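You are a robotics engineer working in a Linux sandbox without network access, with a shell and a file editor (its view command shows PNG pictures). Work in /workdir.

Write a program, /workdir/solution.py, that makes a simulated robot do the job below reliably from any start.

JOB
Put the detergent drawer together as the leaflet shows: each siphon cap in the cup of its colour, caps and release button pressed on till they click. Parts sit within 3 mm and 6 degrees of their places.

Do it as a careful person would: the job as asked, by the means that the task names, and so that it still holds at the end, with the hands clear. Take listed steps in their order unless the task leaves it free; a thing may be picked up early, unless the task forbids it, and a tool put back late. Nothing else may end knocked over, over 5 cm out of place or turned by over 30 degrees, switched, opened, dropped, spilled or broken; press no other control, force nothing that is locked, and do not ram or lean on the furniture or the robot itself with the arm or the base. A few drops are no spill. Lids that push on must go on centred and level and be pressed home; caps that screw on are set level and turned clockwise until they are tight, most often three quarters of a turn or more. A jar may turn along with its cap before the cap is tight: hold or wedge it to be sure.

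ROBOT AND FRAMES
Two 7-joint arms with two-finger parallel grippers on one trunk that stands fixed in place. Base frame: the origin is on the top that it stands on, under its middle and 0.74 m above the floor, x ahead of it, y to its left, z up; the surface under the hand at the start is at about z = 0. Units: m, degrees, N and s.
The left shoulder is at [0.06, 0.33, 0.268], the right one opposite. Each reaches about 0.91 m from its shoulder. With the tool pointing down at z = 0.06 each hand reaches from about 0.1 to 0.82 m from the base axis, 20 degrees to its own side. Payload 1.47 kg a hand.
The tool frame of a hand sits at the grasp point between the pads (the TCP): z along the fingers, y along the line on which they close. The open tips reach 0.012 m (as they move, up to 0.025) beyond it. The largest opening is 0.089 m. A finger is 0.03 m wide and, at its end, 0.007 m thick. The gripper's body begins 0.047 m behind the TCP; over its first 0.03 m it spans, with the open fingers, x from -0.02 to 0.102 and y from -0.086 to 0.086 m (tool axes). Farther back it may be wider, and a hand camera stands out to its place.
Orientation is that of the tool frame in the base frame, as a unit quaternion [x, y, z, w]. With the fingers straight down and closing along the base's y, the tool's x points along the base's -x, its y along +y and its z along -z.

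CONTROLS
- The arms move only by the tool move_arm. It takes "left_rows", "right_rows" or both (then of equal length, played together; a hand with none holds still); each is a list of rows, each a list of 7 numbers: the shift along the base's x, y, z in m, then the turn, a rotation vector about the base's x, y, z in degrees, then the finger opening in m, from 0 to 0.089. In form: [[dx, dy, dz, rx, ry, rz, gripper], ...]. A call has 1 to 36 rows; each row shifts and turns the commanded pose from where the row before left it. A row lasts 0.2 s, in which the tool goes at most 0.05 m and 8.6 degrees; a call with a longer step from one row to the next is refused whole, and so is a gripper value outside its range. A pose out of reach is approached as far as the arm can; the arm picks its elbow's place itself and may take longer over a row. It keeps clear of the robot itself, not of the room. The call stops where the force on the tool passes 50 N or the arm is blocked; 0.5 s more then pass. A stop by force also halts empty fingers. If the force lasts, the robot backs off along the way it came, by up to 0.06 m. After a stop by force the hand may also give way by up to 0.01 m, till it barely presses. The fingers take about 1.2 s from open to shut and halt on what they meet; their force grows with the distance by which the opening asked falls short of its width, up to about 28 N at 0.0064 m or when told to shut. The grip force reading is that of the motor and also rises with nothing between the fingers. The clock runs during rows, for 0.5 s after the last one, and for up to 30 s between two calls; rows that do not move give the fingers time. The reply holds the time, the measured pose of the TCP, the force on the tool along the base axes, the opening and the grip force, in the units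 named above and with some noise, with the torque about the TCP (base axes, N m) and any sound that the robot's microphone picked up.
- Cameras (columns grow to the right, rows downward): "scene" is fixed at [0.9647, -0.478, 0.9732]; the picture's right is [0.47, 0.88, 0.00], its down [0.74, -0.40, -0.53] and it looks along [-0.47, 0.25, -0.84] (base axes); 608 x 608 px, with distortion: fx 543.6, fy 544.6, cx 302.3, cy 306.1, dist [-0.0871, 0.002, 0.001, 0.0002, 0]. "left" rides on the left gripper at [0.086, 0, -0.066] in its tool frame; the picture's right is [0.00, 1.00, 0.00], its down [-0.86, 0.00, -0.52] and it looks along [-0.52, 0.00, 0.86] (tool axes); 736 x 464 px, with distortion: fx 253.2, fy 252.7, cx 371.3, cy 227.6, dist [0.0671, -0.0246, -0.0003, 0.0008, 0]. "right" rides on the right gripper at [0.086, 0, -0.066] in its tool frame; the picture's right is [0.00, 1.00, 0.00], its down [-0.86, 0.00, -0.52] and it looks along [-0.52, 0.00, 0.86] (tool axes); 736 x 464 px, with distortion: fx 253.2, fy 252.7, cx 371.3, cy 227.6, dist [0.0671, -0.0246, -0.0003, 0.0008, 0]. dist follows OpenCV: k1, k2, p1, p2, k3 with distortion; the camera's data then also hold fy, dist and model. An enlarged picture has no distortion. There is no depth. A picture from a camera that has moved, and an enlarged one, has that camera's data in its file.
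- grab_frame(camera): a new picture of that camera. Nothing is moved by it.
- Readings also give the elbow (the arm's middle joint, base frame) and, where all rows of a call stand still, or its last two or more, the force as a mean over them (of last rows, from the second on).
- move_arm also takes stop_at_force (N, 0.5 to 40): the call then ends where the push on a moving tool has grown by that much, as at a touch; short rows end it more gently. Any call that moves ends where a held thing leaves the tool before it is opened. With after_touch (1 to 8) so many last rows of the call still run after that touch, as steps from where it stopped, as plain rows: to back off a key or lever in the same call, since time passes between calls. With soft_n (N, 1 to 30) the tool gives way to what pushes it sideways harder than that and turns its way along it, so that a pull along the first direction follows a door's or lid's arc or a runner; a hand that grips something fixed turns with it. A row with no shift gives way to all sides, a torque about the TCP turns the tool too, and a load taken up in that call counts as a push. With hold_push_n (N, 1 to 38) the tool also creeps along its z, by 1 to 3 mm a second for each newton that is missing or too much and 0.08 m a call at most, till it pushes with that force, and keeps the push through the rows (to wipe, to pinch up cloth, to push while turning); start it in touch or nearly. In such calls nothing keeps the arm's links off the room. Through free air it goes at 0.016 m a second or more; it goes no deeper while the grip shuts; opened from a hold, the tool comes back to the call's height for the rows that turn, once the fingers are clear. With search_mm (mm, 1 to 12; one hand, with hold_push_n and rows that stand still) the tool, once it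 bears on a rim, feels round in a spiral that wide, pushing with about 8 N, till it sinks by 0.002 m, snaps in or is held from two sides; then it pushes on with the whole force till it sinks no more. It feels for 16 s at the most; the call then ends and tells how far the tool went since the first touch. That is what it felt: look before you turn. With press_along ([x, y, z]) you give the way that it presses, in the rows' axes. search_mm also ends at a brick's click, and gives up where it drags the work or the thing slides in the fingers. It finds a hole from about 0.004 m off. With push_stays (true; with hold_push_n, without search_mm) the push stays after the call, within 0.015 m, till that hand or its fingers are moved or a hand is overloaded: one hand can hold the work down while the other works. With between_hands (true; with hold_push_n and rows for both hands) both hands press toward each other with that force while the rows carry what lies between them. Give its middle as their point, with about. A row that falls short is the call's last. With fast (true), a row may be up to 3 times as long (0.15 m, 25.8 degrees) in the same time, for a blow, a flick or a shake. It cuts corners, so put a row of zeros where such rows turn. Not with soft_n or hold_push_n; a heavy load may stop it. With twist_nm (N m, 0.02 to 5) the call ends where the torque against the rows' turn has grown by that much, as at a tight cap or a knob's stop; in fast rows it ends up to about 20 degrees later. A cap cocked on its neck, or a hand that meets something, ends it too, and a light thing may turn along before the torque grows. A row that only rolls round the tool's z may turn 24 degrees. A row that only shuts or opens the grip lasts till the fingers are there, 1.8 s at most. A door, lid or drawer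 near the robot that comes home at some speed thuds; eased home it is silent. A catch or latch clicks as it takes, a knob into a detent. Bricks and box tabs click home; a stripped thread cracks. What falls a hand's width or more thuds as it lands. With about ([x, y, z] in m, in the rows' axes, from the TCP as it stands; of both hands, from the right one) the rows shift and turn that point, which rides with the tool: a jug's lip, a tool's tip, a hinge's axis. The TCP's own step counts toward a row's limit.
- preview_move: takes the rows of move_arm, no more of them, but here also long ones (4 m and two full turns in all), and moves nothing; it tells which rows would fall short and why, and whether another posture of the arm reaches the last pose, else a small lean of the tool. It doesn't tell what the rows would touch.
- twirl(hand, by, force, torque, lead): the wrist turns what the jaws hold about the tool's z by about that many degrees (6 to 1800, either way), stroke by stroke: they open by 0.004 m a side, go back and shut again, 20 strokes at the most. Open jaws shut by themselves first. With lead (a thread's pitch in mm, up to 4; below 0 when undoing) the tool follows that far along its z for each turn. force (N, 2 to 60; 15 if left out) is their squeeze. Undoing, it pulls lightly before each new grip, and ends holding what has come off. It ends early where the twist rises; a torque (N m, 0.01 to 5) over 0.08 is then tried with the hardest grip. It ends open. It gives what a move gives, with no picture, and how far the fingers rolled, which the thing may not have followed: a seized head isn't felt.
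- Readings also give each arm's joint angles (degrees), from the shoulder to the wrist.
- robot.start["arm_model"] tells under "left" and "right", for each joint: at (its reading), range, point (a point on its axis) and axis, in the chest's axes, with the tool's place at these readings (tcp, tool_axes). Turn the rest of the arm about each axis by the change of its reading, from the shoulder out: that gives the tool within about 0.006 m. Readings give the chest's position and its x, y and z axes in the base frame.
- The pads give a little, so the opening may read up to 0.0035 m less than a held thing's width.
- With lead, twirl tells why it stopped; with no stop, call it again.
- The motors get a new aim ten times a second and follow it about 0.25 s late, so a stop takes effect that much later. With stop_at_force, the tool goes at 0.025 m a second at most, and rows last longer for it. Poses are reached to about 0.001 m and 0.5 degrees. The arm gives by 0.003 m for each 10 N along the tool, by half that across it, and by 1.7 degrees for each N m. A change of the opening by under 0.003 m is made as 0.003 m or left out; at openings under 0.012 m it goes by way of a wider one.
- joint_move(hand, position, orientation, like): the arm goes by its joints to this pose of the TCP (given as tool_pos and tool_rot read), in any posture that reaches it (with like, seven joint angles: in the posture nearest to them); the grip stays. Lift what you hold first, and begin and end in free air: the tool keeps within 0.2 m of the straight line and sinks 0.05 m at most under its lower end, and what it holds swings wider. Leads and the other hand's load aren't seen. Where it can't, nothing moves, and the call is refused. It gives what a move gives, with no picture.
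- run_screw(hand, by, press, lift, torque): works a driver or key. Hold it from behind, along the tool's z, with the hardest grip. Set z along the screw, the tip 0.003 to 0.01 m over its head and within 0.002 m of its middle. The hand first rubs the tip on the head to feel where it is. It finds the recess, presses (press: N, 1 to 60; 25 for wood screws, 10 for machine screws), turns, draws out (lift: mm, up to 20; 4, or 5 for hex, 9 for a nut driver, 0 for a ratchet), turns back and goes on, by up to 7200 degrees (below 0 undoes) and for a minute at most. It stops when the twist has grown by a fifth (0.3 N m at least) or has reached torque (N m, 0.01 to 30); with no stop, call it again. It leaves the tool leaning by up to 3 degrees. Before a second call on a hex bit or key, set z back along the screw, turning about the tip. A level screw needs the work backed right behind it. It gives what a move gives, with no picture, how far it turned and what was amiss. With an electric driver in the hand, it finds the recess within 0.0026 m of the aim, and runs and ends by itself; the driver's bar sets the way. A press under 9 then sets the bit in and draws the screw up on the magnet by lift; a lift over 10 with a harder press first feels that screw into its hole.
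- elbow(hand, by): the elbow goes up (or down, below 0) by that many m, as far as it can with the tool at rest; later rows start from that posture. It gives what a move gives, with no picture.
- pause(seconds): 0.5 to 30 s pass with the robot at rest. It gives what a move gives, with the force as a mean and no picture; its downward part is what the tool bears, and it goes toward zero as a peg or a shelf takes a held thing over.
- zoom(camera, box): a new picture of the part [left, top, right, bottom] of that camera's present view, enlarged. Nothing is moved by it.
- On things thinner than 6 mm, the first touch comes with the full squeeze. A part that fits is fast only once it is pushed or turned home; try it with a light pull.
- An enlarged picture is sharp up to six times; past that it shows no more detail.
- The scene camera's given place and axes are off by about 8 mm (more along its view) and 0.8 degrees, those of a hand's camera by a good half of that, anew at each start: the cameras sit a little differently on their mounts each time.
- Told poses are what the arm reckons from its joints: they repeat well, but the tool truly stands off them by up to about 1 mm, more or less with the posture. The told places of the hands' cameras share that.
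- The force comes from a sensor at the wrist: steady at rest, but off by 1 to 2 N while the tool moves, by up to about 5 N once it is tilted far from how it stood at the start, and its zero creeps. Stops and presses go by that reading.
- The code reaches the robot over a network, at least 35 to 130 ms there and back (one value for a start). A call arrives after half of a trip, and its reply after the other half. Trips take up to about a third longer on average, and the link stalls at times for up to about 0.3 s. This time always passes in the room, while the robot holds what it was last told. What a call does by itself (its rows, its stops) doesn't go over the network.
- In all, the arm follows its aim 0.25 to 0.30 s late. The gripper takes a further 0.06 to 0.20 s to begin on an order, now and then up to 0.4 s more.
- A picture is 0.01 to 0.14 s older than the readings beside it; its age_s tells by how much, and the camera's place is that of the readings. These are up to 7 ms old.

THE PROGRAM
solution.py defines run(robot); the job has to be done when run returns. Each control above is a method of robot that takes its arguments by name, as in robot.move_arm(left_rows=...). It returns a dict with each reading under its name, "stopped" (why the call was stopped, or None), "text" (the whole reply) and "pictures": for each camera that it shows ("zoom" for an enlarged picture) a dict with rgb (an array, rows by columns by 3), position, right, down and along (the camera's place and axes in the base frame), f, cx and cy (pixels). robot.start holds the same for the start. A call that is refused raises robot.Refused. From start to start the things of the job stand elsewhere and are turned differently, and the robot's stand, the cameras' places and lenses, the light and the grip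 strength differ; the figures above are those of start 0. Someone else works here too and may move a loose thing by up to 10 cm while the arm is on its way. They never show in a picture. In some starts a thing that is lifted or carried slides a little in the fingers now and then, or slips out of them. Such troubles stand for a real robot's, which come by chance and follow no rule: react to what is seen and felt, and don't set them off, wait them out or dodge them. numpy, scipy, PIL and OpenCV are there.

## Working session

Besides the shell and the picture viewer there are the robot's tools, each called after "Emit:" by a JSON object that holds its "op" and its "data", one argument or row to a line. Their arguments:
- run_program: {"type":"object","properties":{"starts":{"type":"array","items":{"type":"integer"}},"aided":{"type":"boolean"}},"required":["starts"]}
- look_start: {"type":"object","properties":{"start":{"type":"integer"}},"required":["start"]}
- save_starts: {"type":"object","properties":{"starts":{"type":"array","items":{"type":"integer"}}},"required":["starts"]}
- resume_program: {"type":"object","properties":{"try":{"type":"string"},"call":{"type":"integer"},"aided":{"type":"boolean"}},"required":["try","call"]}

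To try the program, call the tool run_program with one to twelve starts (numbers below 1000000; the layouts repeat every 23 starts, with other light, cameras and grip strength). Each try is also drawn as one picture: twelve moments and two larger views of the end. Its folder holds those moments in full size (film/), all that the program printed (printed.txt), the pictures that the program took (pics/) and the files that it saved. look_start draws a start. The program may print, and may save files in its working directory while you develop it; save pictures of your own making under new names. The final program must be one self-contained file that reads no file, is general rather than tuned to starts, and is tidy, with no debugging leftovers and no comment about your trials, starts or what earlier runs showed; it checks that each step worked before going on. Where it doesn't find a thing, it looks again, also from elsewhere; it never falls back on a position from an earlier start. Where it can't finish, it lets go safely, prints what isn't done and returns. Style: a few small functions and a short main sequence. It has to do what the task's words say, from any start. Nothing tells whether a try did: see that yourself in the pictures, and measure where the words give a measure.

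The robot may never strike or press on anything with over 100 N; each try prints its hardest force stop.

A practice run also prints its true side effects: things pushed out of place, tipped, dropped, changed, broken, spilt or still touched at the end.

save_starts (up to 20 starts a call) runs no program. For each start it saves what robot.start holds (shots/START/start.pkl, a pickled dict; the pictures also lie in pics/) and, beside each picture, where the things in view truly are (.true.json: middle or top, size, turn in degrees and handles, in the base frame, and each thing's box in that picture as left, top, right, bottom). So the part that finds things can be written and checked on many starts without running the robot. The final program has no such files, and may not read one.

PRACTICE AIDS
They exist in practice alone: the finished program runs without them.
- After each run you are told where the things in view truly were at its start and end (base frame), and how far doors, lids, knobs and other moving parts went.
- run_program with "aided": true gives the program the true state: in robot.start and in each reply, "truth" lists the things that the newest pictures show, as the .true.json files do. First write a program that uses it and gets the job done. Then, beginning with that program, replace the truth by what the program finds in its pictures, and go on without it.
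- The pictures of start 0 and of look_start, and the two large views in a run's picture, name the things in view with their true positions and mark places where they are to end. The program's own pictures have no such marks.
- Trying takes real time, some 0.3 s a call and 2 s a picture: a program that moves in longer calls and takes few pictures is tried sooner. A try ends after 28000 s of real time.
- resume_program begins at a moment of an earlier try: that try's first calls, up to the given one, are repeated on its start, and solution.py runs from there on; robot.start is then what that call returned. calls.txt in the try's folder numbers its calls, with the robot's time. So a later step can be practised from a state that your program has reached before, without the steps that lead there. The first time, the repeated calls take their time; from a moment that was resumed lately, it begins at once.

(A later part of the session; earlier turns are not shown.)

Emit:
{"op": "run_program", "data": {
  "starts": [200,201,202,203,204,205,206,207,208,209,210,211],
  "aided": true
}}

```text
start 200: the program ran to its end; ended at 612 s after 384 calls; force stops 0; side effects: none; picture: runs/030_start200/film.png
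truly, at the start (base frame, m): detergent drawer middle [0.379, 0.34, 0.023], turned -44.0 degrees; drawer divider middle [0.207, 0.023, 0.036], turned -116.0 degrees; liquid flap middle [0.167, 0.042, 0.035], turned -26.0 degrees; softener cup middle [0.181, 0.225, 0.016], turned 55.0 degrees; bleach cup middle [0.395, 0.155, 0.016], turned -89.0 degrees; cup cover middle [0.455, 0.582, 0.009], turned 180.0 degrees; drawer front middle [0.585, 0.48, 0.029], turned -167.0 degrees; blue siphon cap middle [0.295, 0.246, 0.008], turned -156.0 degrees; green siphon cap middle [0.29, 0.158, 0.008], turned -145.0 degrees; release button middle [0.508, 0.426, 0.009], turned 57.0 degrees; leaflet middle [0.534, 0.048, 0.133], turned -133.0 degrees; slotted block middle [0.187, 0.032, 0.01], turned -116.0 degrees
truly, at the end (base frame, m): detergent drawer middle [0.385, 0.34, 0.023], turned -44.0 degrees; drawer divider middle [0.387, 0.337, 0.032], turned -44.0 degrees; liquid flap middle [0.396, 0.288, 0.031], turned 136.0 degrees; softener cup middle [0.374, 0.392, 0.02], turned -44.0 degrees; bleach cup middle [0.426, 0.342, 0.02], turned -44.0 degrees; cup cover middle [0.396, 0.371, 0.045], turned -45.0 degrees; drawer front middle [0.306, 0.417, 0.03], turned -44.0 degrees; blue siphon cap middle [0.357, 0.409, 0.03], turned 146.0 degrees; green siphon cap middle [0.436, 0.333, 0.03], turned 11.0 degrees; release button middle [0.464, 0.306, 0.039], turned -92.0 degrees; leaflet middle [0.534, 0.048, 0.133], turned -133.0 degrees
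[161] blue cap: it is not where it was
[174] blue cap: it has slipped out of the fingers
clock 611.5 calls 384 pics 142 cpu 117 wall 2190

start 201: the program ran to its end; ended at 538 s after 347 calls; force stops 0; side effects: none; picture: runs/030_start201/film.png
truly, at the start (base frame, m): detergent drawer middle [0.275, -0.452, 0.023], turned -106.0 degrees; drawer divider middle [0.559, -0.517, 0.036], turned -41.0 degrees; liquid flap middle [0.53, -0.55, 0.035], turned 49.0 degrees; softener cup middle [0.709, -0.654, 0.016], turned -34.0 degrees; bleach cup middle [0.442, -0.325, 0.016], turned 106.0 degrees; cup cover middle [0.188, -0.014, 0.009], turned -40.0 degrees; drawer front middle [0.356, -0.149, 0.029], turned 46.0 degrees; blue siphon cap middle [0.379, -0.271, 0.008], turned -105.0 degrees; green siphon cap middle [0.468, -0.609, 0.008], turned 43.0 degrees; release button middle [0.198, -0.279, 0.009], turned 154.0 degrees; leaflet middle [0.583, -0.163, 0.133], turned -51.0 degrees
truly, at the end (base frame, m): detergent drawer middle [0.28, -0.454, 0.023], turned -106.0 degrees; drawer divider middle [0.279, -0.457, 0.032], turned -106.0 degrees; liquid flap middle [0.239, -0.488, 0.031], turned 74.0 degrees; softener cup middle [0.321, -0.42, 0.02], turned -106.0 degrees; bleach cup middle [0.3, -0.489, 0.02], turned -107.0 degrees; cup cover middle [0.312, -0.449, 0.045], turned -107.0 degrees; drawer front middle [0.31, -0.348, 0.03], turned -106.0 degrees; blue siphon cap middle [0.328, -0.397, 0.03], turned -118.0 degrees; green siphon cap middle [0.296, -0.501, 0.03], turned -19.0 degrees; release button middle [0.287, -0.539, 0.039], turned -76.0 degrees; slotted block middle [0.544, -0.534, 0.01], turned -41.0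 degrees; leaflet middle [0.583, -0.163, 0.133], turned -51.0 degrees
clock 537.4 calls 347 pics 129 cpu 95 wall 1947

start 202: the program ran to its end; ended at 705 s after 451 calls; force stops 0; side effects: none; picture: runs/030_start202/film.png
truly, at the start (base frame, m): detergent drawer middle [0.273, -0.307, 0.023], turned 39.0 degrees; drawer divider middle [0.47, -0.398, 0.036], turned -54.0 degrees; liquid flap middle [0.435, -0.424, 0.035], turned 36.0 degrees; softener cup middle [0.658, -0.459, 0.016], turned -77.0 degrees; bleach cup middle [0.365, -0.539, 0.016], turned -86.0 degrees; cup cover middle [0.13, -0.153, 0.009], turned 26.0 degrees; drawer front middle [0.017, -0.128, 0.029], turned -32.0 degrees; blue siphon cap middle [0.247, -0.094, 0.008], turned 138.0 degrees; green siphon cap middle [0.613, -0.604, 0.008], turned -37.0 degrees; release button middle [0.22, 0.061, 0.009], turned -82.0 degrees; leaflet middle [0.514, -0.082, 0.133], turned -47.0 degrees; slotted block middle [0.453, -0.411, 0.01], turned -54.0 degrees
truly, at the end (base frame, m): detergent drawer middle [0.278, -0.306, 0.023], turned 39.0 degrees; drawer divider middle [0.281, -0.303, 0.032], turned 39.0 degrees; liquid flap middle [0.33, -0.301, 0.031], turned 39.0 degrees; softener cup middle [0.225, -0.311, 0.02], turned 39.0 degrees; bleach cup middle [0.281, -0.265, 0.02], turned 39.0 degrees; cup cover middle [0.248, -0.292, 0.045], turned 39.0 degrees; drawer front middle [0.192, -0.375, 0.03], turned 39.0 degrees; blue siphon cap middle [0.206, -0.326, 0.03], turned -97.0 degrees; green siphon cap middle [0.291, -0.257, 0.03], turned 59.0 degrees; release button middle [0.32, -0.232, 0.039], turned -157.0 degrees; slotted block middle [0.452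, -0.411, 0.01], turned -54.0 degrees; leaflet middle [0.514, -0.082, 0.133], turned -47.0 degrees
[180] blue cap: it has slipped out of the fingers
clock 704.3 calls 451 pics 149 cpu 138 wall 2457

start 203: the program ran to its end; ended at 656 s after 404 calls; force stops 0; side effects: none; picture: runs/030_start203/film.png
truly, at the start (base frame, m): detergent drawer middle [0.393, 0.213, 0.023], turned 56.0 degrees; drawer divider middle [0.243, 0.011, 0.036], turned -122.0 degrees; liquid flap middle [0.205, 0.034, 0.035], turned -32.0 degrees; softener cup middle [0.113, 0.092, 0.016], turned 23.0 degrees; bleach cup middle [0.208, 0.262, 0.016], turned -108.0 degrees; cup cover middle [0.385, 0.583, 0.009], turned -161.0 degrees; drawer front middle [0.7, 0.558, 0.029], turned -123.0 degrees; blue siphon cap middle [0.605, 0.352, 0.008], turned -29.0 degrees; green siphon cap middle [0.1, -0.063, 0.008], turned -46.0 degrees; release button middle [0.688, 0.412, 0.009], turned -147.0 degrees; leaflet middle [0.505, 0.024, 0.133], turned -134.0 degrees; slotted block middle [0.224, 0.022, 0.01], turned -122.0 degrees
truly, at the end (base frame, m): detergent drawer middle [0.397, 0.213, 0.023], turned 56.0 degrees; drawer divider middle [0.399, 0.216, 0.032], turned -124.0 degrees; liquid flap middle [0.446, 0.232, 0.031], turned 56.0 degrees; softener cup middle [0.347, 0.192, 0.02], turned 56.0 degrees; bleach cup middle [0.388, 0.251, 0.02], turned 56.0 degrees; cup cover middle [0.364, 0.217, 0.045], turned 56.0 degrees; drawer front middle [0.334, 0.122, 0.03], turned 56.0 degrees; blue siphon cap middle [0.334, 0.172, 0.03], turned 101.0 degrees; green siphon cap middle [0.395, 0.262, 0.03], turned -68.0 degrees; release button middle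 [0.416, 0.296, 0.039], turned -87.0 degrees; slotted block middle [0.223, 0.023, 0.01], turned -122.0 degrees; leaflet middle [0.505, 0.024, 0.133], turned -134.0 degrees
[22] the views of the drawer disagree
clock 655.0 calls 404 pics 147 cpu 121 wall 2238

start 204: the program ran to its end; ended at 618 s after 398 calls; force stops 0; side effects: none; picture: runs/030_start204/film.png
truly, at the start (base frame, m): detergent drawer middle [0.272, -0.435, 0.023], turned 121.0 degrees; drawer divider middle [0.532, -0.467, 0.036], turned -17.0 degrees; liquid flap middle [0.519, -0.509, 0.035], turned 73.0 degrees; softener cup middle [0.389, -0.347, 0.016], turned 98.0 degrees; bleach cup middle [0.786, -0.532, 0.016], turned 139.0 degrees; cup cover middle [0.169, -0.156, 0.009], turned -31.0 degrees; drawer front middle [0.005, -0.13, 0.029], turned -57.0 degrees; blue siphon cap middle [0.194, -0.051, 0.008], turned 179.0 degrees; green siphon cap middle [0.389, -0.63, 0.008], turned -131.0 degrees; release button middle [0.178, -0.303, 0.009], turned -118.0 degrees; leaflet middle [0.525, -0.049, 0.133], turned -52.0 degrees; slotted block middle [0.526, -0.488, 0.01], turned -17.0 degrees
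truly, at the end (base frame, m): detergent drawer middle [0.273, -0.437, 0.023], turned 121.0 degrees; drawer divider middle [0.272, -0.434, 0.032], turned -59.0 degrees; liquid flap middle [0.276, -0.384, 0.031], turned 120.0 degrees; softener cup middle [0.271, -0.49, 0.02], turned 121.0 degrees; bleach cup middle [0.234, -0.429, 0.02], turned 121.0 degrees; cup cover middle [0.255, -0.465, 0.045], turned 121.0 degrees; drawer front middle [0.33, -0.531, 0.03], turned 121.0 degrees; blue siphon cap middle [0.283, -0.511, 0.03], turned -115.0 degrees; green siphon cap middle [0.227, -0.417, 0.03], turned 72.0 degrees; release button middle [0.206, -0.384, 0.039], turned 132.0 degrees; slotted block middle [0.526, -0.488, 0.01], turned -17.0 degrees
clock 617.3 calls 398 pics 141 cpu 94 wall 2120

start 205: the program ran to its end; ended at 751 s after 485 calls; force stops 0; side effects: none; picture: runs/030_start205/film.png
truly, at the start (base frame, m): detergent drawer middle [0.255, -0.415, 0.023], turned 115.0 degrees; drawer divider middle [0.606, -0.471, 0.036], turned -55.0 degrees; liquid flap middle [0.57, -0.496, 0.035], turned 35.0 degrees; softener cup middle [0.517, -0.564, 0.016], turned -18.0 degrees; bleach cup middle [0.461, -0.299, 0.016], turned -64.0 degrees; cup cover middle [0.014, -0.216, 0.009], turned -132.0 degrees; drawer front middle [0.271, -0.095, 0.029], turned 171.0 degrees; blue siphon cap middle [0.07, -0.442, 0.008], turned 125.0 degrees; green siphon cap middle [0.505, -0.742, 0.008], turned -43.0 degrees; release button middle [0.172, -0.241, 0.009], turned -8.0 degrees; leaflet middle [0.543, -0.101, 0.133], turned -47.0 degrees
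truly, at the end (base frame, m): detergent drawer middle [0.257, -0.418, 0.023], turned 115.0 degrees; drawer divider middle [0.256, -0.415, 0.032], turned -65.0 degrees; liquid flap middle [0.266, -0.366, 0.031], turned 115.0 degrees; softener cup middle [0.25, -0.471, 0.02], turned 115.0 degrees; bleach cup middle [0.219, -0.406, 0.02], turned 115.0 degrees; cup cover middle [0.237, -0.444, 0.045], turned 115.0 degrees; drawer front middle [0.305, -0.518, 0.03], turned 115.0 degrees; blue siphon cap middle [0.26, -0.493, 0.03], turned -77.0 degrees; green siphon cap middle [0.213, -0.394, 0.03], turned 168.0 degrees; release button middle [0.195, -0.359, 0.039], turned -85.0 degrees; slotted block middle [0.588, -0.484, 0.01], turned -55.0 degrees
clock 750.7 calls 485 pics 153 cpu 139 wall 2497

start 206: the program ran to its end; ended at 953 s after 530 calls; force stops 0; side effects: none; picture: runs/030_start206/film.png
truly, at the start (base frame, m): detergent drawer middle [0.362, 0.304, 0.023], turned -40.0 degrees; drawer divider middle [0.212, 0.022, 0.036], turned -135.0 degrees; liquid flap middle [0.181, 0.053, 0.035], turned -45.0 degrees; softener cup middle [0.146, 0.238, 0.016], turned 36.0 degrees; cup cover middle [0.374, 0.539, 0.009], turned -174.0 degrees; drawer front middle [0.705, 0.454, 0.029], turned 67.0 degrees; blue siphon cap middle [0.538, 0.381, 0.008], turned 111.0 degrees; green siphon cap middle [0.313, 0.142, 0.008], turned -144.0 degrees; release button middle [0.491, 0.581, 0.009], turned 161.0 degrees; leaflet middle [0.606, 0.096, 0.133], turned -139.0 degrees; slotted block middle [0.196, 0.037, 0.01], turned -135.0 degrees
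truly, at the end (base frame, m): detergent drawer middle [0.367, 0.305, 0.023], turned -38.0 degrees; drawer divider middle [0.369, 0.303, 0.032], turned -38.0 degrees; liquid flap middle [0.382, 0.254, 0.031], turned -38.0 degrees; softener cup middle [0.351, 0.355, 0.02], turned -38.0 degrees; bleach cup middle [0.407, 0.311, 0.02], turned -39.0 degrees; cup cover middle [0.374, 0.336, 0.045], turned -39.0 degrees; drawer front middle [0.28, 0.373, 0.03], turned -38.0 degrees; blue siphon cap middle [0.332, 0.37, 0.03], turned 19.0 degrees; green siphon cap middle [0.417, 0.303, 0.03], turned 18.0 degrees; release button middle [0.448, 0.28, 0.039], turned 145.0 degrees; slotted block middle [0.195, 0.038, 0.01], turned -135.0 degrees; leaflet middle [0.606, 0.096, 0.133], turned -139.0 degrees
[257] green cap: it has slipped out of the fingers
[274] green cap: it has slipped out of the fingers
[354] cover: it has slipped out of the fingers
[375] button: it has slipped out of the fingers
[475] front: it has slipped out of the fingers
clock 952.4 calls 530 pics 186 cpu 262 wall 3307

start 207: the program ran to its end; ended at 606 s after 378 calls; force stops 0; side effects: none; picture: runs/030_start207/film.png
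truly, at the start (base frame, m): detergent drawer middle [0.374, -0.256, 0.023], turned -160.0 degrees; drawer divider middle [0.076, -0.129, 0.036], turned 101.0 degrees; liquid flap middle [0.119, -0.121, 0.035], turned -169.0 degrees; softener cup middle [0.229, -0.048, 0.016], turned -107.0 degrees; bleach cup middle [0.269, 0.113, 0.016], turned -151.0 degrees; cup cover middle [0.686, -0.34, 0.009], turned 152.0 degrees; drawer front middle [0.659, -0.594, 0.029], turned 128.0 degrees; blue siphon cap middle [0.637, -0.44, 0.008], turned 111.0 degrees; green siphon cap middle [0.226, -0.346, 0.008], turned -61.0 degrees; release button middle [0.459, -0.484, 0.009], turned -163.0 degrees; leaflet middle [0.249, -0.566, 0.133], turned 139.0 degrees; slotted block middle [0.098, -0.125, 0.01], turned 101.0 degrees
truly, at the end (base frame, m): detergent drawer middle [0.384, -0.254, 0.023], turned -161.0 degrees; drawer divider middle [0.38, -0.256, 0.032], turned 19.0 degrees; liquid flap middle [0.334, -0.24, 0.031], turned -161.0 degrees; softener cup middle [0.436, -0.268, 0.02], turned -161.0 degrees; bleach cup middle [0.367, -0.291, 0.02], turned -161.0 degrees; cup cover middle [0.407, -0.278, 0.045], turned -161.0 degrees; drawer front middle [0.488, -0.218, 0.03], turned -161.0 degrees; blue siphon cap middle [0.459, -0.26, 0.03], turned 79.0 degrees; green siphon cap middle [0.355, -0.295, 0.03], turned -81.0 degrees; release button middle [0.319, -0.31, 0.039], turned -130.0 degrees; leaflet middle [0.249, -0.566, 0.133], turned 139.0 degrees; slotted block middle [0.098, -0.125, 0.01], turned 101.0 degrees
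[196] green cap: it is not where it was
clock 604.6 calls 378 pics 140 cpu 112 wall 2093

start 208: the program ran to its end; ended at 727 s after 453 calls; force stops 0; side effects: none; picture: runs/030_start208/film.png
truly, at the start (base frame, m): detergent drawer middle [0.332, 0.354, 0.023], turned 135.0 degrees; drawer divider middle [0.25, 0.097, 0.036], turned -133.0 degrees; liquid flap middle [0.218, 0.127, 0.035], turned -43.0 degrees; softener cup middle [0.276, -0.012, 0.016], turned 54.0 degrees; bleach cup middle [0.407, 0.178, 0.016], turned -135.0 degrees; cup cover middle [0.467, 0.538, 0.009], turned 42.0 degrees; drawer front middle [0.539, 0.44, 0.029], turned -46.0 degrees; blue siphon cap middle [0.292, 0.221, 0.008], turned 167.0 degrees; green siphon cap middle [0.032, 0.16, 0.008], turned 82.0 degrees; release button middle [0.438, 0.234, 0.009], turned -33.0 degrees; leaflet middle [0.633, 0.183, 0.133], turned -132.0 degrees; slotted block middle [0.234, 0.112, 0.01], turned -133.0 degrees
truly, at the end (base frame, m): detergent drawer middle [0.337, 0.352, 0.023], turned 134.0 degrees; drawer divider middle [0.334, 0.355, 0.032], turned -46.0 degrees; liquid flap middle [0.328, 0.404, 0.031], turned 135.0 degrees; softener cup middle [0.347, 0.3, 0.02], turned 134.0 degrees; bleach cup middle [0.297, 0.352, 0.02], turned 134.0 degrees; cup cover middle [0.326, 0.322, 0.045], turned 134.0 degrees; drawer front middle [0.414, 0.273, 0.03], turned 134.0 degrees; blue siphon cap middle [0.364, 0.282, 0.03], turned -36.0 degrees; green siphon cap middle [0.288, 0.361, 0.03], turned 59.0 degrees; release button middle [0.259, 0.388, 0.039], turned 24.0 degrees; leaflet middle [0.633, 0.183, 0.133], turned -132.0 degrees; slotted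 block middle [0.233, 0.113, 0.01], turned -133.0 degrees
clock 726.7 calls 453 pics 159 cpu 135 wall 2510

start 209: the program ran to its end; ended at 648 s after 415 calls; force stops 0; side effects: none; picture: runs/030_start209/film.png
truly, at the start (base frame, m): detergent drawer middle [0.333, -0.172, 0.023], turned -54.0 degrees; drawer divider middle [0.435, -0.386, 0.036], turned -50.0 degrees; liquid flap middle [0.401, -0.414, 0.035], turned 40.0 degrees; softener cup middle [0.351, -0.506, 0.016], turned -62.0 degrees; bleach cup middle [0.287, -0.317, 0.016], turned -87.0 degrees; cup cover middle [0.104, -0.187, 0.009], turned 72.0 degrees; drawer front middle [0.185, 0.098, 0.029], turned -90.0 degrees; blue siphon cap middle [0.182, -0.331, 0.008], turned -9.0 degrees; green siphon cap middle [0.491, -0.308, 0.008], turned -89.0 degrees; release button middle [0.184, -0.061, 0.009], turned 72.0 degrees; leaflet middle [0.534, -0.026, 0.133], turned -53.0 degrees; slotted block middle [0.418, -0.4, 0.01], turned -50.0 degrees
truly, at the end (base frame, m): detergent drawer middle [0.338, -0.17, 0.023], turned -54.0 degrees; drawer divider middle [0.34, -0.173, 0.032], turned -54.0 degrees; liquid flap middle [0.34, -0.223, 0.031], turned 126.0 degrees; softener cup middle [0.337, -0.117, 0.02], turned -54.0 degrees; bleach cup middle [0.379, -0.176, 0.02], turned -54.0 degrees; cup cover middle [0.354, -0.142, 0.045], turned -54.0 degrees; drawer front middle [0.274, -0.081, 0.03], turned -54.0 degrees; blue siphon cap middle [0.323, -0.098, 0.03], turned 79.0 degrees; green siphon cap middle [0.386, -0.186, 0.03], turned 66.0 degrees; release button middle [0.41, -0.217, 0.039], turned -67.0 degrees; leaflet middle [0.534, -0.026, 0.133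], turned -53.0 degrees; slotted block middle [0.418, -0.4, 0.01], turned -50.0 degrees
[307] button: it is not where it was
clock 647.5 calls 415 pics 142 cpu 112 wall 2229

start 210: the program ran to its end; ended at 743 s after 475 calls; force stops 0; side effects: none; picture: runs/030_start210/film.png
truly, at the start (base frame, m): detergent drawer middle [0.286, 0.342, 0.023], turned -102.0 degrees; drawer divider middle [0.163, -0.067, 0.036], turned -172.0 degrees; liquid flap middle [0.157, -0.023, 0.035], turned -82.0 degrees; softener cup middle [0.055, 0.177, 0.016], turned 107.0 degrees; bleach cup middle [0.344, 0.12, 0.016], turned -141.0 degrees; cup cover middle [0.39, 0.493, 0.009], turned -47.0 degrees; drawer front middle [0.574, 0.352, 0.029], turned -55.0 degrees; blue siphon cap middle [0.494, 0.383, 0.008], turned -13.0 degrees; green siphon cap middle [0.146, 0.124, 0.008], turned -178.0 degrees; release button middle [0.52, 0.449, 0.009], turned -49.0 degrees; leaflet middle [0.6, 0.158, 0.133], turned -138.0 degrees; slotted block middle [0.16, -0.045, 0.01], turned -172.0 degrees
truly, at the end (base frame, m): detergent drawer middle [0.294, 0.336, 0.023], turned -100.0 degrees; drawer divider middle [0.293, 0.332, 0.032], turned -100.0 degrees; liquid flap middle [0.258, 0.298, 0.031], turned -99.0 degrees; softener cup middle [0.331, 0.374, 0.02], turned -100.0 degrees; bleach cup middle [0.319, 0.303, 0.02], turned -100.0 degrees; cup cover middle [0.326, 0.346, 0.045], turned -100.0 degrees; drawer front middle [0.313, 0.444, 0.03], turned -100.0 degrees; blue siphon cap middle [0.335, 0.398, 0.03], turned 93.0 degrees; green siphon cap middle [0.316, 0.291, 0.03], turned -113.0 degrees; release button middle [0.311, 0.252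, 0.039], turned 93.0 degrees; cordless toothbrush middle [-0.451, -0.568, 0.143], turned -135.0 degrees; leaflet middle [0.6, 0.158, 0.133], turned -138.0 degrees
[137] flap: no place to put it down
[228] green cup: it is not where it was
clock 743.0 calls 475 pics 155 cpu 114 wall 2661

start 211: the program ran to its end; ended at 821 s after 497 calls; force stops 0; side effects: none; picture: runs/030_start211/film.png
truly, at the start (base frame, m): detergent drawer middle [0.269, -0.5, 0.023], turned -11.0 degrees; drawer divider middle [0.654, -0.412, 0.036], turned -34.0 degrees; liquid flap middle [0.629, -0.449, 0.035], turned 56.0 degrees; softener cup middle [0.441, -0.671, 0.016], turned 180.0 degrees; bleach cup middle [0.56, -0.77, 0.016], turned 77.0 degrees; cup cover middle [0.151, -0.226, 0.009], turned -42.0 degrees; drawer front middle [0.001, -0.135, 0.029], turned -61.0 degrees; blue siphon cap middle [0.403, -0.335, 0.008], turned 76.0 degrees; green siphon cap middle [0.518, -0.373, 0.008], turned -73.0 degrees; release button middle [0.202, -0.122, 0.009], turned 136.0 degrees; leaflet middle [0.433, -0.068, 0.133], turned -58.0 degrees
truly, at the end (base frame, m): detergent drawer middle [0.273, -0.501, 0.023], turned -11.0 degrees; drawer divider middle [0.276, -0.502, 0.032], turned -11.0 degrees; liquid flap middle [0.31, -0.538, 0.031], turned -11.0 degrees; softener cup middle [0.235, -0.464, 0.02], turned -11.0 degrees; bleach cup middle [0.306, -0.477, 0.02], turned -11.0 degrees; cup cover middle [0.264, -0.469, 0.045], turned -11.0 degrees; drawer front middle [0.165, -0.479, 0.03], turned -11.0 degrees; blue siphon cap middle [0.211, -0.459, 0.03], turned -129.0 degrees; green siphon cap middle [0.318, -0.479, 0.03], turned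 -59.0 degrees; release button middle [0.357, -0.486, 0.039], turned -67.0 degrees
[407] front: it has slipped out of the fingers
[442] front: it is not where it was
clock 820.0 calls 497 pics 168 cpu 192 wall 2644
```

```bash
cd /workdir; W=170 tmp/lg 030_start203 0 45 | head -60
```

```text
[0 0 1] SURVEY
[1 2 6] mv l n5 d[0. 0. 140.4] o89.0 -> p [402.7 472.5 451.] F [0.2 0.2 0.3] w88.9 g0.1 right hand out of reach, approached as far as the arm can: row 5 (row 5: the arm i
[4 4 17] mv l n5 d[0. 0. 0.] r[0. 0. -115.] o89.0 -> p [403.4 472. 450.1] F [-0.1 0. 0.1] w88.9 g0.0 
[7 6 29] mv l n5 d[0. 0. 0.] r[0. 0. -115.] o89.0 -> p [403.5 471.8 449.8] F [0.1 0.2 0.] w88.9 g0.0 
[10 6 41] FENCE
[10 6 41] -> [426.6 90. 0.] -134.14313718785172
[10 6 42] PARK
[11 16 71] joint_move r dq0.8 q[42 -19 -12 102 -7 104 -26] -> p [366.8 -199.9 421.1] F [0.1 0.3 0.1] w88.9 g0.1 
[12 18 76] joint_move r dq1.0 q[31 -46 -18 127 -13 97 -73] -> p [311.3 -332.2 380.2] F [-0.1 0. -0.1] w88.9 g0.0 
[12 18 76] CALIBRATE
[12 18 76] FACE [388.6 216.8 18.] 260
[13 20 82] joint_move l dq0.3 q[19 -25 0 133 0 72 -26] -> p [389.7 216.4 277.4] F [0.2 -0.2 0.5] w88.9 g0.0 
[13 20 82] IDENTIFY ['drawer'] [388.6 216.8 18.]
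[14 20 85] rec drawer q0.94 e1687 c[396.7 210.5 28.2] yaw55.6 z[-0.01, 0.01, 1.0] ERR[3.7 -2.5 5.2] yaw56.0 tilt0
[14 20 85] FACE [396.7 210.5 28.2] 170 44.8
[15 24 95] joint_move l dq1.9 q[17 -20 2 142 1 58 64] -> p [397.5 209.4 196.2] F [-0.1 0.2 -0.2] w88.9 g0.0 
[16 24 99] fit drawer q0.89 e1344 c[393.8 218.5 27.9] yaw55.6 z[-0.0, -0.01, 1.0] d[-2.9 8.1 -0.3] r[0.8 0.4 -0.1] ERR[0.8 5.5 4.9] yaw56.0 tilt0
[16 24 99] FACE [396.7 210.5 28.2] 170 134.8
[17 27 108] joint_move l dq3.6 q[14 -20 6 142 2 58 153] -> p [397.9 210.3 196.8] F [0. 0.6 0.4] w88.9 g0.1 
[18 27 111] fit drawer q0.70 e811 c[384.6 216.4 29.1] yaw55.5 z[-0.04, 0.03, 1.0] d[-12.1 5.9 0.9] r[-1. -1.8 -0.1] ERR[-8.4 3.4 6.1] yaw56.0 tilt0
[18 27 111] FACE [396.7 210.5 28.2] 170 224.8
[19 34 132] joint_move l dq1.0 q[20 -20 -1 142 0 58 -115] -> p [398.1 210.1 197.5] F [0.1 0.4 0.1] w88.9 g0.1 
[20 34 136] fit drawer q0.92 e1432 c[388.9 207.6 28.4] yaw55.6 z[0.0, 0.01, 1.0] d[-7.8 -2.9 0.2] r[0.2 0.7 -0.1] ERR[-4.1 -5.4 5.4] yaw56.0 tilt0
[20 34 136] FACE [396.7 210.5 28.2] 170 314.8
[21 37 144] joint_move l dq2.5 q[17 -19 2 142 1 58 -26] -> p [398.2 210.7 197.2] F [0.1 0.2 0.2] w88.9 g0.0 
[22 37 147] fit drawer q0.96 e1840 c[396.6 210.6 27.9] yaw55.6 z[-0.0, 0.01, 1.0] d[-0.1 0.1 -0.4] r[0.1 0.2 0.] ERR[3.6 -2.4 4.9] yaw56.0 tilt0
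[22 37 147] PRINT the views of the drawer disagree
[22 37 147] CALIBRATE
[22 37 147] IDENTIFY ['drawer'] [396.7 210.5 18.]
[23 37 151] rec drawer q0.96 e1879 c[396.7 210.6 27.9] yaw55.6 z[-0.01, 0.01, 1.0] ERR[3.7 -2.4 4.9] yaw56.0 tilt0
[23 37 151] FACE [396.7 210.6 27.9] 170 45.0
[24 41 159] joint_move l dq1.1 q[16 -20 3 142 1 58 64] -> p [397.7 210.2 196.8] F [0.1 -0.1 0.2] w88.9 g0.0 
[25 41 163] fit drawer q0.89 e1345 c[393.8 218.3 28.2] yaw55.6 z[-0.0, -0.01, 1.0] d[-2.9 7.7 0.3] r[0.7 0.2 -0.] ERR[0.8 5.3 5.2] yaw56.0 tilt0
[25 41 163] FACE [396.7 210.6 27.9] 170 135.0
[26 44 172] joint_move l dq1.0 q[15 -20 4 142 2 58 153] -> p [397.8 210.6 196.8] F [0.2 0.4 0.3] w88.9 g0.0 
[27 44 175] fit drawer q0.93 e1746 c[386.1 215.9 27.8] yaw55.6 z[0.01, -0.01, 1.0] d[-10.6 5.3 -0.1] r[0.8 0.7 -0.] ERR[-6.9 2.9 4.8] yaw56.0 tilt0
[27 44 175] FACE [396.7 210.6 27.9] 170 225.0
[28 51 193] joint_move l dq0.9 q[20 -20 -1 142 0 58 -115] -> p [397.5 209.8 197.] F [-0.1 0.1 0.] w88.9 g0.1 
[29 51 198] fit drawer q0.93 e1468 c[388.8 207.7 28.3] yaw55.6 z[0.0, 0.01, 1.0] d[-7.9 -2.9 0.4] r[0. 0.6 -0.1] ERR[-4.2 -5.3 5.3] yaw56.0 tilt0
[29 51 198] FACE [396.7 210.6 27.9] 170 315.0
[30 54 206] joint_move l dq0.6 q[19 -20 1 142 0 58 -26] -> p [397.5 210.5 197.2] F [-0.1 0.4 0.1] w88.9 g0.0 
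[31 54 209] fit drawer q0.96 e1838 c[396.5 210.6 28.] yaw55.6 z[-0.0, 0.01, 1.0] d[-0.2 -0. 0.] r[-0. 0.1 -0.] ERR[3.5 -2.4 5.] yaw56.0 tilt0
[31 54 209] mount [1.9, 0.34, 6.81] [-0.41, 0.01, -0.04] [393.2 216. 0.]
[31 54 209] MEASURE_LEAFLET
[31 54 209] FACE [397.9 117.9 0.] 300
[32 57 215] joint_move l dq1.3 q[31 -15 1 121 0 74 -13] -> p [398.8 118.6 298.8] F [0.2 0.2 0.] w88.9 g0.0 
[33 57 219] fit leaflet q1.00 e523 c[487.9 39.8 132.6] yaw-134.2 z[0.35, -0.35, 0.87] d[5.9 3.5 1.] r[-0.2 -0.3 -0.1] ERR[-17.1 15.8 -0.4] yaw-134.0 tilt0
[33 57 219] FENCE
[33 57 219] -> [433.4 93.2 0.5] -134.22322558083746
[33 57 219] FACE [383.9 577.6 18.] 260
[34 60 227] joint_move l dq1.2 q[-1 -16 -32 123 -9 71 -29] -> p [385.6 577.1 276.8] F [-0.2 0.3 0.3] w88.9 g0.1 
[34 60 227] IDENTIFY ['divider', 'cover', 'front'] [383.9 577.6 18.]
[35 60 231] rec divider q0.51 e10 c[358.8 573.2 1.7] yaw19.0 z[0.33, -0.95, -0.0] ERR[115.8 562.2 -34.3] yaw-122.0 tilt0
[35 60 232] rec cover q0.97 e644 c[383.5 582.8 9.5] yaw-160.9 z[0.0, 0.0, 1.0] ERR[-1.5 -0.2 0.5] yaw-161.0 tilt0
[35 60 234] rec front q0.55 e54 c[383. 584.8 12.7] yaw107.2 z[-0.33, 0.95, 0.0] ERR[-317. 26.8 -16.3] yaw-123.0 tilt0
[35 60 234] FACE [709.5 563.6 18.] 260
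[36 66 248] joint_move l dq1.1 q[-20 11 3 104 -7 46 -58] -> p [632.4 520.3 262.5] F [-0.1 0.4 0.2] w88.9 g0.0 
[36 66 249] IDENTIFY ['divider', 'front'] [709.5 563.6 18.]
[37 66 253] rec divider q0.43 e-71 c[681.2 576.3 36.1] yaw147.4 z[0.0, 0.0, 1.0] ERR[438.2 565.3 0.1] yaw-122.0 tilt0
[37 66 254] rec front q0.85 e427 c[698.1 558.3 28.7] yaw-122.8 z[-0.0, -0.0, 1.0] ERR[-1.9 0.3 -0.3] yaw-123.0 tilt0
```

```bash
cd /workdir && W=170 tmp/lg 030_start210 72 175 | grep -v "joint_move" | head -110
```

```text
[72 117 451] mv l n3 d[0. 0. 40.] o40.0 -> p [285.2 338.3 113.5] F [-0.5 0. 0.1] w40.0 g0.1 
[73 118 455] mv l n1 d[0. 0. 0.] o89.0 -> p [285.5 338.2 113.8] F [-0.2 0.2 0.2] w88.8 g0.0 
[73 118 455] -> True 3.6 [-0.9 -1.8 -0.2]
[73 118 455] LOOK_AT_SEAT divider
[74 118 457] fit drawer q0.91 e1614 c[285.7 340.7 22.3] yaw-101.4 z[0.0, 0.0, 1.0] d[0.2 0.2 0.] r[-0. 0. 0.3] ERR[-0.3 -0.3 -0.7] yaw-101.0 tilt0
[74 118 457] fit drawer q0.91 e1613 c[285.7 340.7 22.3] yaw-101.4 z[0.0, 0.0, 1.0] d[0.2 0.2 0.] r[-0. 0. 0.3] ERR[-0.3 -0.3 -0.7] yaw-101.0 tilt0
[75 118 460] fit divider q0.84 e349 c[284.9 337.1 31.2] yaw-101.5 z[0.01, 0.0, 1.0] d[-0.1 -0.2 -0.1] r[0.2 0.5 -0.1] ERR[-0.1 -0.9 -0.8] yaw-101.0 tilt0
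[75 118 460] fit divider q0.81 e293 c[285. 336.2 31.7] yaw-100.3 z[0.02, 0.03, 1.0] d[1.7 -2.2 0.7] r[-2.2 2.3 2.] ERR[-0. -1.8 -0.3] yaw-101.0 tilt0
[75 118 460] fit divider q0.77 e284 c[286.2 338.9 34.4] yaw-102.4 z[0.07, -0.04, 1.0] d[3. 0.5 3.3] r[1.8 5.1 -0.] ERR[1.2 0.9 2.4] yaw-101.0 tilt0
[75 118 460] -> True 0.6 [0.2 -0. -0.1]
[75 118 460] FIT_PART flap
[75 118 460] PICK_UP
[75 118 460] APPROACH
[76 124 473] LOOK flap
[76 124 473] IDENTIFY ['flap'] [156.8 -24. 34.5]
[77 124 477] rec flap q0.88 e122 c[157. -24.2 35.1] yaw7.8 z[-0.0, 0.01, 1.0] ERR[-0. -1.2 0.1] yaw-82.0 tilt0
[77 124 477] fit flap q0.89 e124 c[156.9 -24.2 34.9] yaw7.8 z[-0.0, 0.01, 1.0] d[0. -0.3 0.4] r[-0.7 -0.1 -0.3] ERR[-0.1 -1.2 -0.1] yaw-82.0 tilt0
[77 124 477] fit flap q0.86 e116 c[156.5 -24.3 34.6] yaw8.1 z[0.0, 0.01, 1.0] d[-0.3 -0.4 0.1] r[-0.7 0.1 0.] ERR[-0.5 -1.3 -0.4] yaw-82.0 tilt0
[79 126 481] mv l n4 d[-0.6 0.6 -36.8] r[-0.9 -0.1 -0.2] o12.0 -> p [166.7 -20.9 97.5] F [-0.6 0.1 0.2] w12.0 g0.0 
[80 126 482] fit flap q0.85 e113 c[158.1 -24. 35.3] yaw-171.7 z[-0.01, 0.01, 1.0] d[1.2 0.2 0.4] r[-0.3 -0.2 0.6] ERR[1.1 -1. 0.3] yaw-82.0 tilt0
[80 126 482] fit flap q0.87 e119 c[157.8 -24.1 35.1] yaw-171.7 z[-0.0, 0.01, 1.0] d[0.9 0.2 0.2] r[-0.2 -0. 0.6] ERR[0.8 -1.1 0.1] yaw-82.0 tilt0
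[81 127 484] mv l n1 d[1.2 -0.5 1.] r[-0.5 -0.1 0.4] o12.0 -> p [167.6 -21.3 98.8] F [-0.5 0.3 0.1] w12.0 g0.1 
[82 129 489] mv l n8 d[0.3 -0.1 -28.1] r[0. -0.2 0.4] o12.0 saf=5 -> p [167.9 -21.9 70.] F [-0.6 0.1 0.1] w12.0 g0.1 
[83 131 495] mv l n1 d[0. 0. 0.] o0.0 -> p [167.9 -22. 70.1] F [-0.7 0.4 0.5] w3.9 g25.8 
[84 133 506] mv l n7 d[0. 0. 95.8] o0.0 -> p [167.9 -21.2 167.2] F [-0.5 0.1 0.] w3.9 g26.0 
[85 133 509] fit flap q0.90 e63 c[157.8 -24.6 131.8] yaw-170.6 z[0.02, 0.02, 1.0] d[-0.8 -0.2 0.1] r[0.1 1.8 0.9] ERR[0.8 -1.6 -0.2] yaw-82.0 tilt1
[85 133 509] fit flap q0.95 e69 c[156.6 -24.7 130.7] yaw-170.5 z[-0.03, 0.01, 1.0] d[-2. -0.4 -1.] r[0.4 -1.2 1.] ERR[-0.4 -1.7 -1.3] yaw-82.0 tilt1
[85 133 509] fit flap q0.95 e69 c[156.6 -24.7 130.7] yaw-170.5 z[-0.03, 0.01, 1.0] d[-2. -0.4 -1.] r[0.4 -1.2 1.] ERR[-0.4 -1.7 -1.3] yaw-82.0 tilt1
[85 133 509] grasp w 4.0 cost 5.2 onward 1.7 lean 15.0
[85 133 509] INSERT flap
[86 135 519] LINE_UP flap [0. 0. 46.]
[87 135 523] fit drawer q0.86 e1891 c[285.5 340.4 22.1] yaw-101.3 z[-0.0, 0.01, 1.0] d[-0.2 -0.2 -0.2] r[-0.1 -0. 0.] ERR[-0.5 -0.6 -0.9] yaw-101.0 tilt0
[87 135 523] fit drawer q0.86 e1881 c[285.5 340.4 22.1] yaw-101.3 z[-0.0, 0.01, 1.0] d[-0.2 -0.3 -0.2] r[-0.1 -0. 0.] ERR[-0.5 -0.6 -0.9] yaw-101.0 tilt0
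[88 135 526] fit flap q0.83 e51 c[248. 304.2 128.6] yaw167.7 z[-0.0, 0.01, 1.0] d[-0.3 0.5 -0.3] r[-0.4 -0.1 -1.] ERR[0. -0.8 -0.4] yaw-102.0 tilt2
[88 135 526] fit flap q0.83 e74 c[247.2 304.6 127.9] yaw167.4 z[-0.1, 0.04, 0.99] d[-1.1 0.8 -1.] r[-1.8 -5.5 -1.2] ERR[-0.8 -0.4 -1.1] yaw-102.0 tilt2
[88 135 526] fit flap q0.82 e62 c[247.9 304.5 128.] yaw167.1 z[0.04, 0.0, 1.0] d[-0.4 0.7 -0.9] r[0.1 2.2 -1.5] ERR[-0.1 -0.5 -1.] yaw-102.0 tilt2
[89 137 533] mv l n4 d[4.4 -1.8 -52.9] r[1.7 5.6 1.3] o0.0 -> p [262.5 301.6 111.9] F [-0.1 0.4 0.1] w3.9 g25.8 
[90 137 535] fit drawer q0.88 e2030 c[285.4 340.4 22.] yaw-101.3 z[0.0, 0.0, 1.0] d[-0.1 -0. -0.] r[0. 0.1 -0.] ERR[-0.6 -0.6 -1.] yaw-101.0 tilt0
[90 137 536] fit drawer q0.88 e2067 c[285.4 340.4 22.] yaw-101.3 z[0.0, 0.01, 1.0] d[-0.1 -0. -0.] r[0. 0.1 -0.] ERR[-0.6 -0.6 -1.] yaw-101.0 tilt0
[91 137 539] fit flap q0.82 e78 c[247.7 303.7 76.4] yaw168.0 z[-0.0, 0.0, 1.0] d[-0.1 0.1 -0.1] r[0.1 -0.3 -0.4] ERR[-1.3 -0.3 -0.6] yaw-101.0 tilt4
[91 137 539] fit flap q0.89 e94 c[245.1 304.2 73.5] yaw168.4 z[-0.03, 0.01, 1.0] d[-2.7 0.6 -2.9] r[-0.5 -2.2 0.] ERR[-3.9 0.2 -3.5] yaw-101.0 tilt4
[91 137 539] fit flap q0.84 e82 c[249.9 303.2 78.1] yaw168.2 z[0.39, -0.08, 0.92] d[2.1 -0.5 1.7] r[4.9 23.1 -0.2] ERR[0.9 -0.8 1.1] yaw-101.0 tilt4
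[92 139 544] mv l n1 d[4.2 -0.8 2.1] r[0.5 2.1 0.2] o0.0 -> p [266.5 300.4 113.6] F [-0.5 -0.1 0.3] w3.9 g25.2 
[93 139 547] fit drawer q0.87 e1953 c[285.7 340.6 22.] yaw-101.3 z[0.0, 0.0, 1.0] d[0.4 0.2 -0.] ERR[-0.3 -0.4 -1.] yaw-101.0 tilt0
[93 139 547] fit drawer q0.87 e1951 c[285.7 340.6 22.] yaw-101.3 z[0.0, 0.0, 1.0] d[0.4 0.2 -0.] ERR[-0.3 -0.4 -1.] yaw-101.0 tilt0
[94 139 551] fit flap q0.89 e96 c[248.3 303.6 76.] yaw168.7 z[0.01, 0.0, 1.0] d[-0. 0. -0.1] r[0.3 0.9 0.] ERR[-3.7 0.6 -4.] yaw-101.0 tilt6
[94 139 551] fit flap q0.85 e85 c[248.8 303.5 76.4] yaw168.7 z[-0.05, 0.01, 1.0] d[0.4 -0.1 0.3] r[-0.5 -2.8 0.] ERR[-3.2 0.5 -3.6] yaw-101.0 tilt6
[94 139 551] fit flap q0.85 e85 c[248.7 303.5 76.4] yaw168.7 z[-0.05, 0.01, 1.0] d[0.4 -0.1 0.3] r[-0.5 -2.8 0.] ERR[-3.3 0.5 -3.6] yaw-101.0 tilt6
[95 140 556] mv l n1 d[-0.5 0.4 0.5] r[-0.3 -0.7 0.] o0.0 -> p [265.6 300.7 114.7] F [-0.6 0.2 0.2] w3.9 g25.6 
[95 140 556] LOWER
[96 142 565] mv l n20 d[0. 0. -23.] o0.0 saf=2.5 -> p [266.3 300.5 109.7] F [-0.5 0.3 0.7] w3.9 g25.1 stopped in row 7 (left hand): force by as much as was asked; the com
[97 145 581] mv l n12 d[0. 0. 0.] o0.0 hold_push_n=2.5 press_along=[0, 0, -1] -> p [265.8 300.5 107.1] F [-0.4 0.2 0.4] w3.9 g26.1 
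[98 146 585] mv l n1 d[0. 0. 1.5] o0.0 -> p [265.7 300.4 108.] F [-0.4 0.3 0.] w3.9 g25.9 
[99 150 606] mv l n33 d[0. 0. -39.3] o0.0 saf=2.5 -> p [265.5 300.8 91.4] F [-0.5 0.3 0.1] w3.9 g26.2 stopped in row 16 (left hand): force by as much as was asked; the co
[100 153 623] mv l n12 d[0. 0. 0.] o0.0 hold_push_n=2.5 press_along=[0, 0, -1] -> p [265.5 300.5 90.5] F [-0.5 0.6 1.] w3.9 g26.0 
[101 154 628] mv l n1 d[0. 0. 1.5] o0.0 -> p [265.2 300.4 91.] F [-0.5 0.3 -0.6] w3.9 g26.2 
[102 155 634] mv l n19 d[0. 0. -22.3] o0.0 saf=2.5 -> p [266. 301. 90.3] F [-0.6 0.1 0.2] w3.9 g26.1 stopped in row 3 (left hand): force by as much as was asked; the comm
[103 158 651] mv l n12 d[0. 0. 0.] o0.0 hold_push_n=2.5 press_along=[0, 0, -1] -> p [266. 300.5 89.9] F [-0.1 0. 0.8] w3.9 g25.8 
[104 159 655] mv l n1 d[0. 0. 1.5] o0.0 -> p [265.4 300.8 90.5] F [-0.5 0.4 -0.9] w3.9 g26.0 
[105 160 662] mv l n19 d[0. 0. -21.8] o0.0 saf=2.5 -> p [265.7 300.7 90.] F [-1. 0.4 -0.2] w3.9 g26.1 stopped in row 3 (left hand): force by as much as was asked; the com
[106 160 664] fit flap q0.83 e58 c[247.9 303.4 52.3] yaw168.4 z[0.03, 0.0, 1.0] d[0.1 -0. -0.] r[-0. 1.9 -0.2] ERR[-4.1 0.4 -3.7] yaw-101.0 tilt5
[106 160 664] fit flap q0.81 e51 c[247.3 303.5 52.2] yaw168.4 z[0.04, 0.0, 1.0] d[-0.5 0.1 -0.2] r[0. 2.2 -0.2] ERR[-4.7 0.5 -3.8] yaw-101.0 tilt5
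[106 160 664] fit flap q0.75 e39 c[248. 303.4 45.3] yaw168.2 z[0.55, -0.11, 0.83] d[0.2 -0.1 -7.] r[6.6 33.4 -0.3] ERR[-4. 0.4 -10.7] yaw-101.0 tilt5
[107 162 672] mv l n4 d[0. 0. 24.5] o0.0 -> p [265.8 300.7 114.6] F [-0.4 0.2 0.3] w3.9 g26.1 
[107 162 672] LINE_UP flap [1. -0.2 46.]
[108 162 676] fit drawer q0.87 e1971 c[286.2 340.4 22.1] yaw-101.2 z[0.0, 0.0, 1.0] d[0.5 -0.2 0.] r[-0. 0. 0.1] ERR[-0.8 -0.6 -0.9] yaw-101.0 tilt0
[108 162 676] fit drawer q0.87 e1975 c[286.2 340.4 22.1] yaw-101.2 z[0.0, 0.0, 1.0] d[0.5 -0.2 0.] r[-0. 0. 0.1] ERR[-0.8 -0.6 -0.9] yaw-101.0 tilt0
[109 162 679] fit flap q0.82 e79 c[248.2 303.8 76.7] yaw168.6 z[0.03, 0.0, 1.0] d[0. 0. -0.1] r[-0. -0.2 0.2] ERR[-3.8 -0.2 -4.3] yaw-101.0 tilt5
[109 162 679] fit flap q0.84 e83 c[248.1 303.8 76.6] yaw168.5 z[0.03, 0.0, 1.0] d[-0.1 0. -0.2] r[0. -0.2 0.1] ERR[-3.9 -0.2 -4.4] yaw-101.0 tilt5
[109 162 679] fit flap q0.83 e78 c[246.8 304.1 74.4] yaw168.6 z[-0.2, 0.05, 0.98] d[-1.4 0.3 -2.4] r[-2.8 -13.4 0.2] ERR[-5.2 0.1 -6.6] yaw-101.0 tilt5
[110 164 684] mv l n1 d[0.5 -0.3 0.2] r[-0.1 -1.7 0.3] o0.0 -> p [266.5 300.7 114.4] F [-0.4 0. 0.1] w3.9 g26.3 
[110 164 684] LOWER
[111 166 693] mv l n20 d[0. 0. -23.] o0.0 saf=2.5 -> p [266.3 300.4 109.] F [-0.2 0.2 1.] w3.9 g25.8 stopped in row 8 (left hand): force by as much as was asked; the comm
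[112 169 708] mv l n12 d[0. 0. 0.] o0.0 hold_push_n=2.5 press_along=[0, 0, -1] -> p [266.6 300.5 109.] F [-0.4 0.1 1.] w3.9 g25.8 
[113 170 711] mv l n1 d[0. 0. 1.5] o0.0 -> p [266.3 300.7 110.] F [0. 0.4 0.2] w3.9 g26.5 
[114 171 716] mv l n35 d[0. 0. -41.6] o0.0 saf=2.5 -> p [266.9 300.7 109.1] F [-0.4 0.3 0.7] w3.9 g26.1 stopped in row 4 (left hand): force by as much as was asked; the c
[115 174 730] mv l n12 d[0. 0. 0.] o0.0 hold_push_n=2.5 press_along=[0, 0, -1] -> p [266.1 300.5 109.1] F [-1. -1. 4.1] w3.9 g25.6 
[116 175 734] mv l n1 d[0. 0. 1.5] o0.0 -> p [266. 300.5 109.8] F [0.1 0.2 0.2] w3.9 g25.9 
[117 176 739] mv l n35 d[0. 0. -41.4] o0.0 saf=2.5 -> p [266.5 300.7 109.1] F [0. 0.3 0.7] w3.9 g25.6 stopped in row 3 (left hand): force by as much as was asked; the com
[118 179 750] mv l n12 d[0. 0. 0.] o0.0 hold_push_n=2.5 press_along=[0, 0, -1] -> p [265.8 300.7 106.6] F [-0.3 0.4 0.3] w3.9 g26.1 
[119 180 753] mv l n1 d[0. 0. 1.5] o0.0 -> p [266.4 300.5 108.] F [-0.6 0.2 0.1] w3.9 g25.8 
[120 185 775] mv l n33 d[0. 0. -39.6] o0.0 saf=2.5 -> p [266.4 300.7 85.2] F [0.2 0.3 -0.5] w3.9 g25.8 stopped in row 21 (left hand): force by as much as was asked; the c
[121 185 777] fit flap q0.78 e44 c[249.2 303.1 46.8] yaw169.0 z[0.0, 0.01, 1.0] d[-0. -0.1 -0.] r[-0.1 -0.1 -0.1] ERR[-3.8 0.1 -4.2] yaw-101.0 tilt4
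[121 185 777] fit flap q0.84 e55 c[251. 302.7 49.4] yaw169.0 z[0.05, 0.0, 1.0] d[1.7 -0.4 2.6] r[0.5 2.4 -0.2] ERR[-2. -0.3 -1.6] yaw-101.0 tilt4
[121 185 778] fit flap q0.59 e15 c[250.1 302.8 38.6] yaw169.2 z[-0.24, 0.06, 0.97] d[0.8 -0.3 -8.2] r[-3.1 -14.4 0.1] ERR[-2.9 -0.2 -12.4] yaw-101.0 tilt4
[122 187 786] mv l n4 d[0. 0. 29.2] o0.0 -> p [265.9 300.4 114.7] F [-0.5 0.4 0.1] w3.9 g25.7 
[122 187 786] LINE_UP flap [-1. 0.2 46.]
[123 187 788] fit drawer q0.85 e1896 c[287.7 339.9 22.2] yaw-100.7 z[0.0, 0.0, 1.0] d[1.6 -0.5 0.2] r[0. -0. 0.5] ERR[-0.3 -1.1 -0.8] yaw-101.0 tilt0
[123 187 788] fit drawer q0.85 e1899 c[287.7 339.9 22.2] yaw-100.7 z[0.0, 0.0, 1.0] d[1.6 -0.5 0.2] r[0. -0. 0.5] ERR[-0.3 -1.1 -0.8] yaw-101.0 tilt0
[124 187 791] fit flap q0.71 e51 c[251.7 302.6 79.] yaw169.0 z[0.04, -0.0, 1.0] d[0.5 -0. -0.1] r[0.1 -0.8 0.1] ERR[-1.3 -0.4 -1.] yaw-101.0 tilt4
[124 187 791] fit flap q0.75 e61 c[252. 302.5 79.3] yaw169.0 z[0.04, -0.0, 1.0] d[0.9 -0.1 0.3] r[0.1 -0.6 0.1] ERR[-1. -0.5 -0.7] yaw-101.0 tilt4
[124 187 791] fit flap q0.84 e79 c[249.3 303.1 76.4] yaw169.1 z[0.01, 0.01, 1.0] d[-1.8 0.5 -2.7] r[-0.3 -2.5 0.2] ERR[-3.7 0.1 -3.6] yaw-101.0 tilt4
[125 188 795] mv l n1 d[0.3 -0.2 0.2] r[0.1 -0.2 0.2] o0.0 -> p [265.9 300.5 114.6] F [-0.4 0.4 0.1] w3.9 g26.3 
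[125 188 795] LOWER
[126 190 805] mv l n20 d[0. 0. -23.] o0.0 saf=2.5 -> p [266.7 300.2 108.9] F [-0.2 0.4 0.6] w3.9 g26.2 stopped in row 8 (left hand): force by as much as was asked; the co
[127 194 821] mv l n12 d[0. 0. 0.] o0.0 hold_push_n=2.5 press_along=[0, 0, -1] -> p [266.2 300.4 108.2] F [-0.2 0.3 0.] w3.9 g25.7 
[128 194 825] mv l n1 d[0. 0. 1.5] o0.0 -> p [266.2 300.7 108.8] F [-0.2 0.3 0.1] w3.9 g26.0 
[129 200 851] mv l n34 d[0. 0. -40.2] o0.0 saf=2.5 -> p [266.5 300.2 84.] F [-0.4 0.6 -0.3] w3.9 g25.8 stopped in row 23 (left hand): force by as much as was asked; the c
[130 203 868] mv l n12 d[0. 0. 0.] o0.0 hold_push_n=2.5 press_along=[0, 0, -1] -> p [266.7 300.1 81.6] F [-0.2 -0.2 0.2] w3.9 g26.0 
[131 204 874] mv l n1 d[0. 0. 1.5] o0.0 -> p [266.2 300.1 82.8] F [-0.1 0.1 -1.1] w3.9 g25.5 
[132 205 879] mv l n12 d[0. 0. -14.2] o0.0 saf=2.5 -> p [266.1 300.1 82.4] F [-0.7 0.3 -0.5] w3.9 g26.6 stopped in row 3 (left hand): force by as much as was asked; the c
[133 208 896] mv l n12 d[0. 0. 0.] o0.0 hold_push_n=2.5 press_along=[0, 0, -1] -> p [266.6 300.4 80.5] F [-0.2 -0.5 0.7] w3.9 g26.2 
[134 209 901] mv l n1 d[0. 0. 1.5] o0.0 -> p [266.3 300.7 81.4] F [-0.2 0. -0.9] w3.9 g26.1 
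[135 210 907] mv l n11 d[0. 0. -12.8] o0.0 saf=2.5 -> p [266.3 300.6 80.9] F [0. 0.3 -0.5] w3.9 g26.4 stopped in row 3 (left hand): force by as much as was asked; the com
[136 210 909] fit flap q0.72 e26 c[249.6 303. 42.5] yaw168.9 z[-0.0, 0.01, 1.0] d[-0. -0.2 -0.] r[-0.4 0. -0.1] ERR[-4.4 0. -4.5] yaw-101.0 tilt3
[136 210 909] fit flap q0.74 e34 c[252.2 302.5 45.4] yaw168.6 z[0.07, -0.01, 1.0] d[2.6 -0.7 2.9] r[0.7 4.4 -0.4] ERR[-1.8 -0.5 -1.6] yaw-101.0 tilt3
[136 210 909] fit flap q0.47 e-4 c[256.5 301.5 45.6] yaw168.6 z[-0.15, 0.04, 0.99] d[6.8 -1.7 3.1] r[-2.1 -8.4 -0.4] ERR[2.5 -1.5 -1.4] yaw-101.0 tilt3
[137 212 918] mv l n5 d[0. 0. 33.6] o0.0 -> p [266.5 300.3 115.3] F [-0.7 0.3 -0.2] w3.9 g26.4 
[137 212 918] -> False 46.6 [-1. -0.4 46.5]
[137 212 918] SET_DOWN
```

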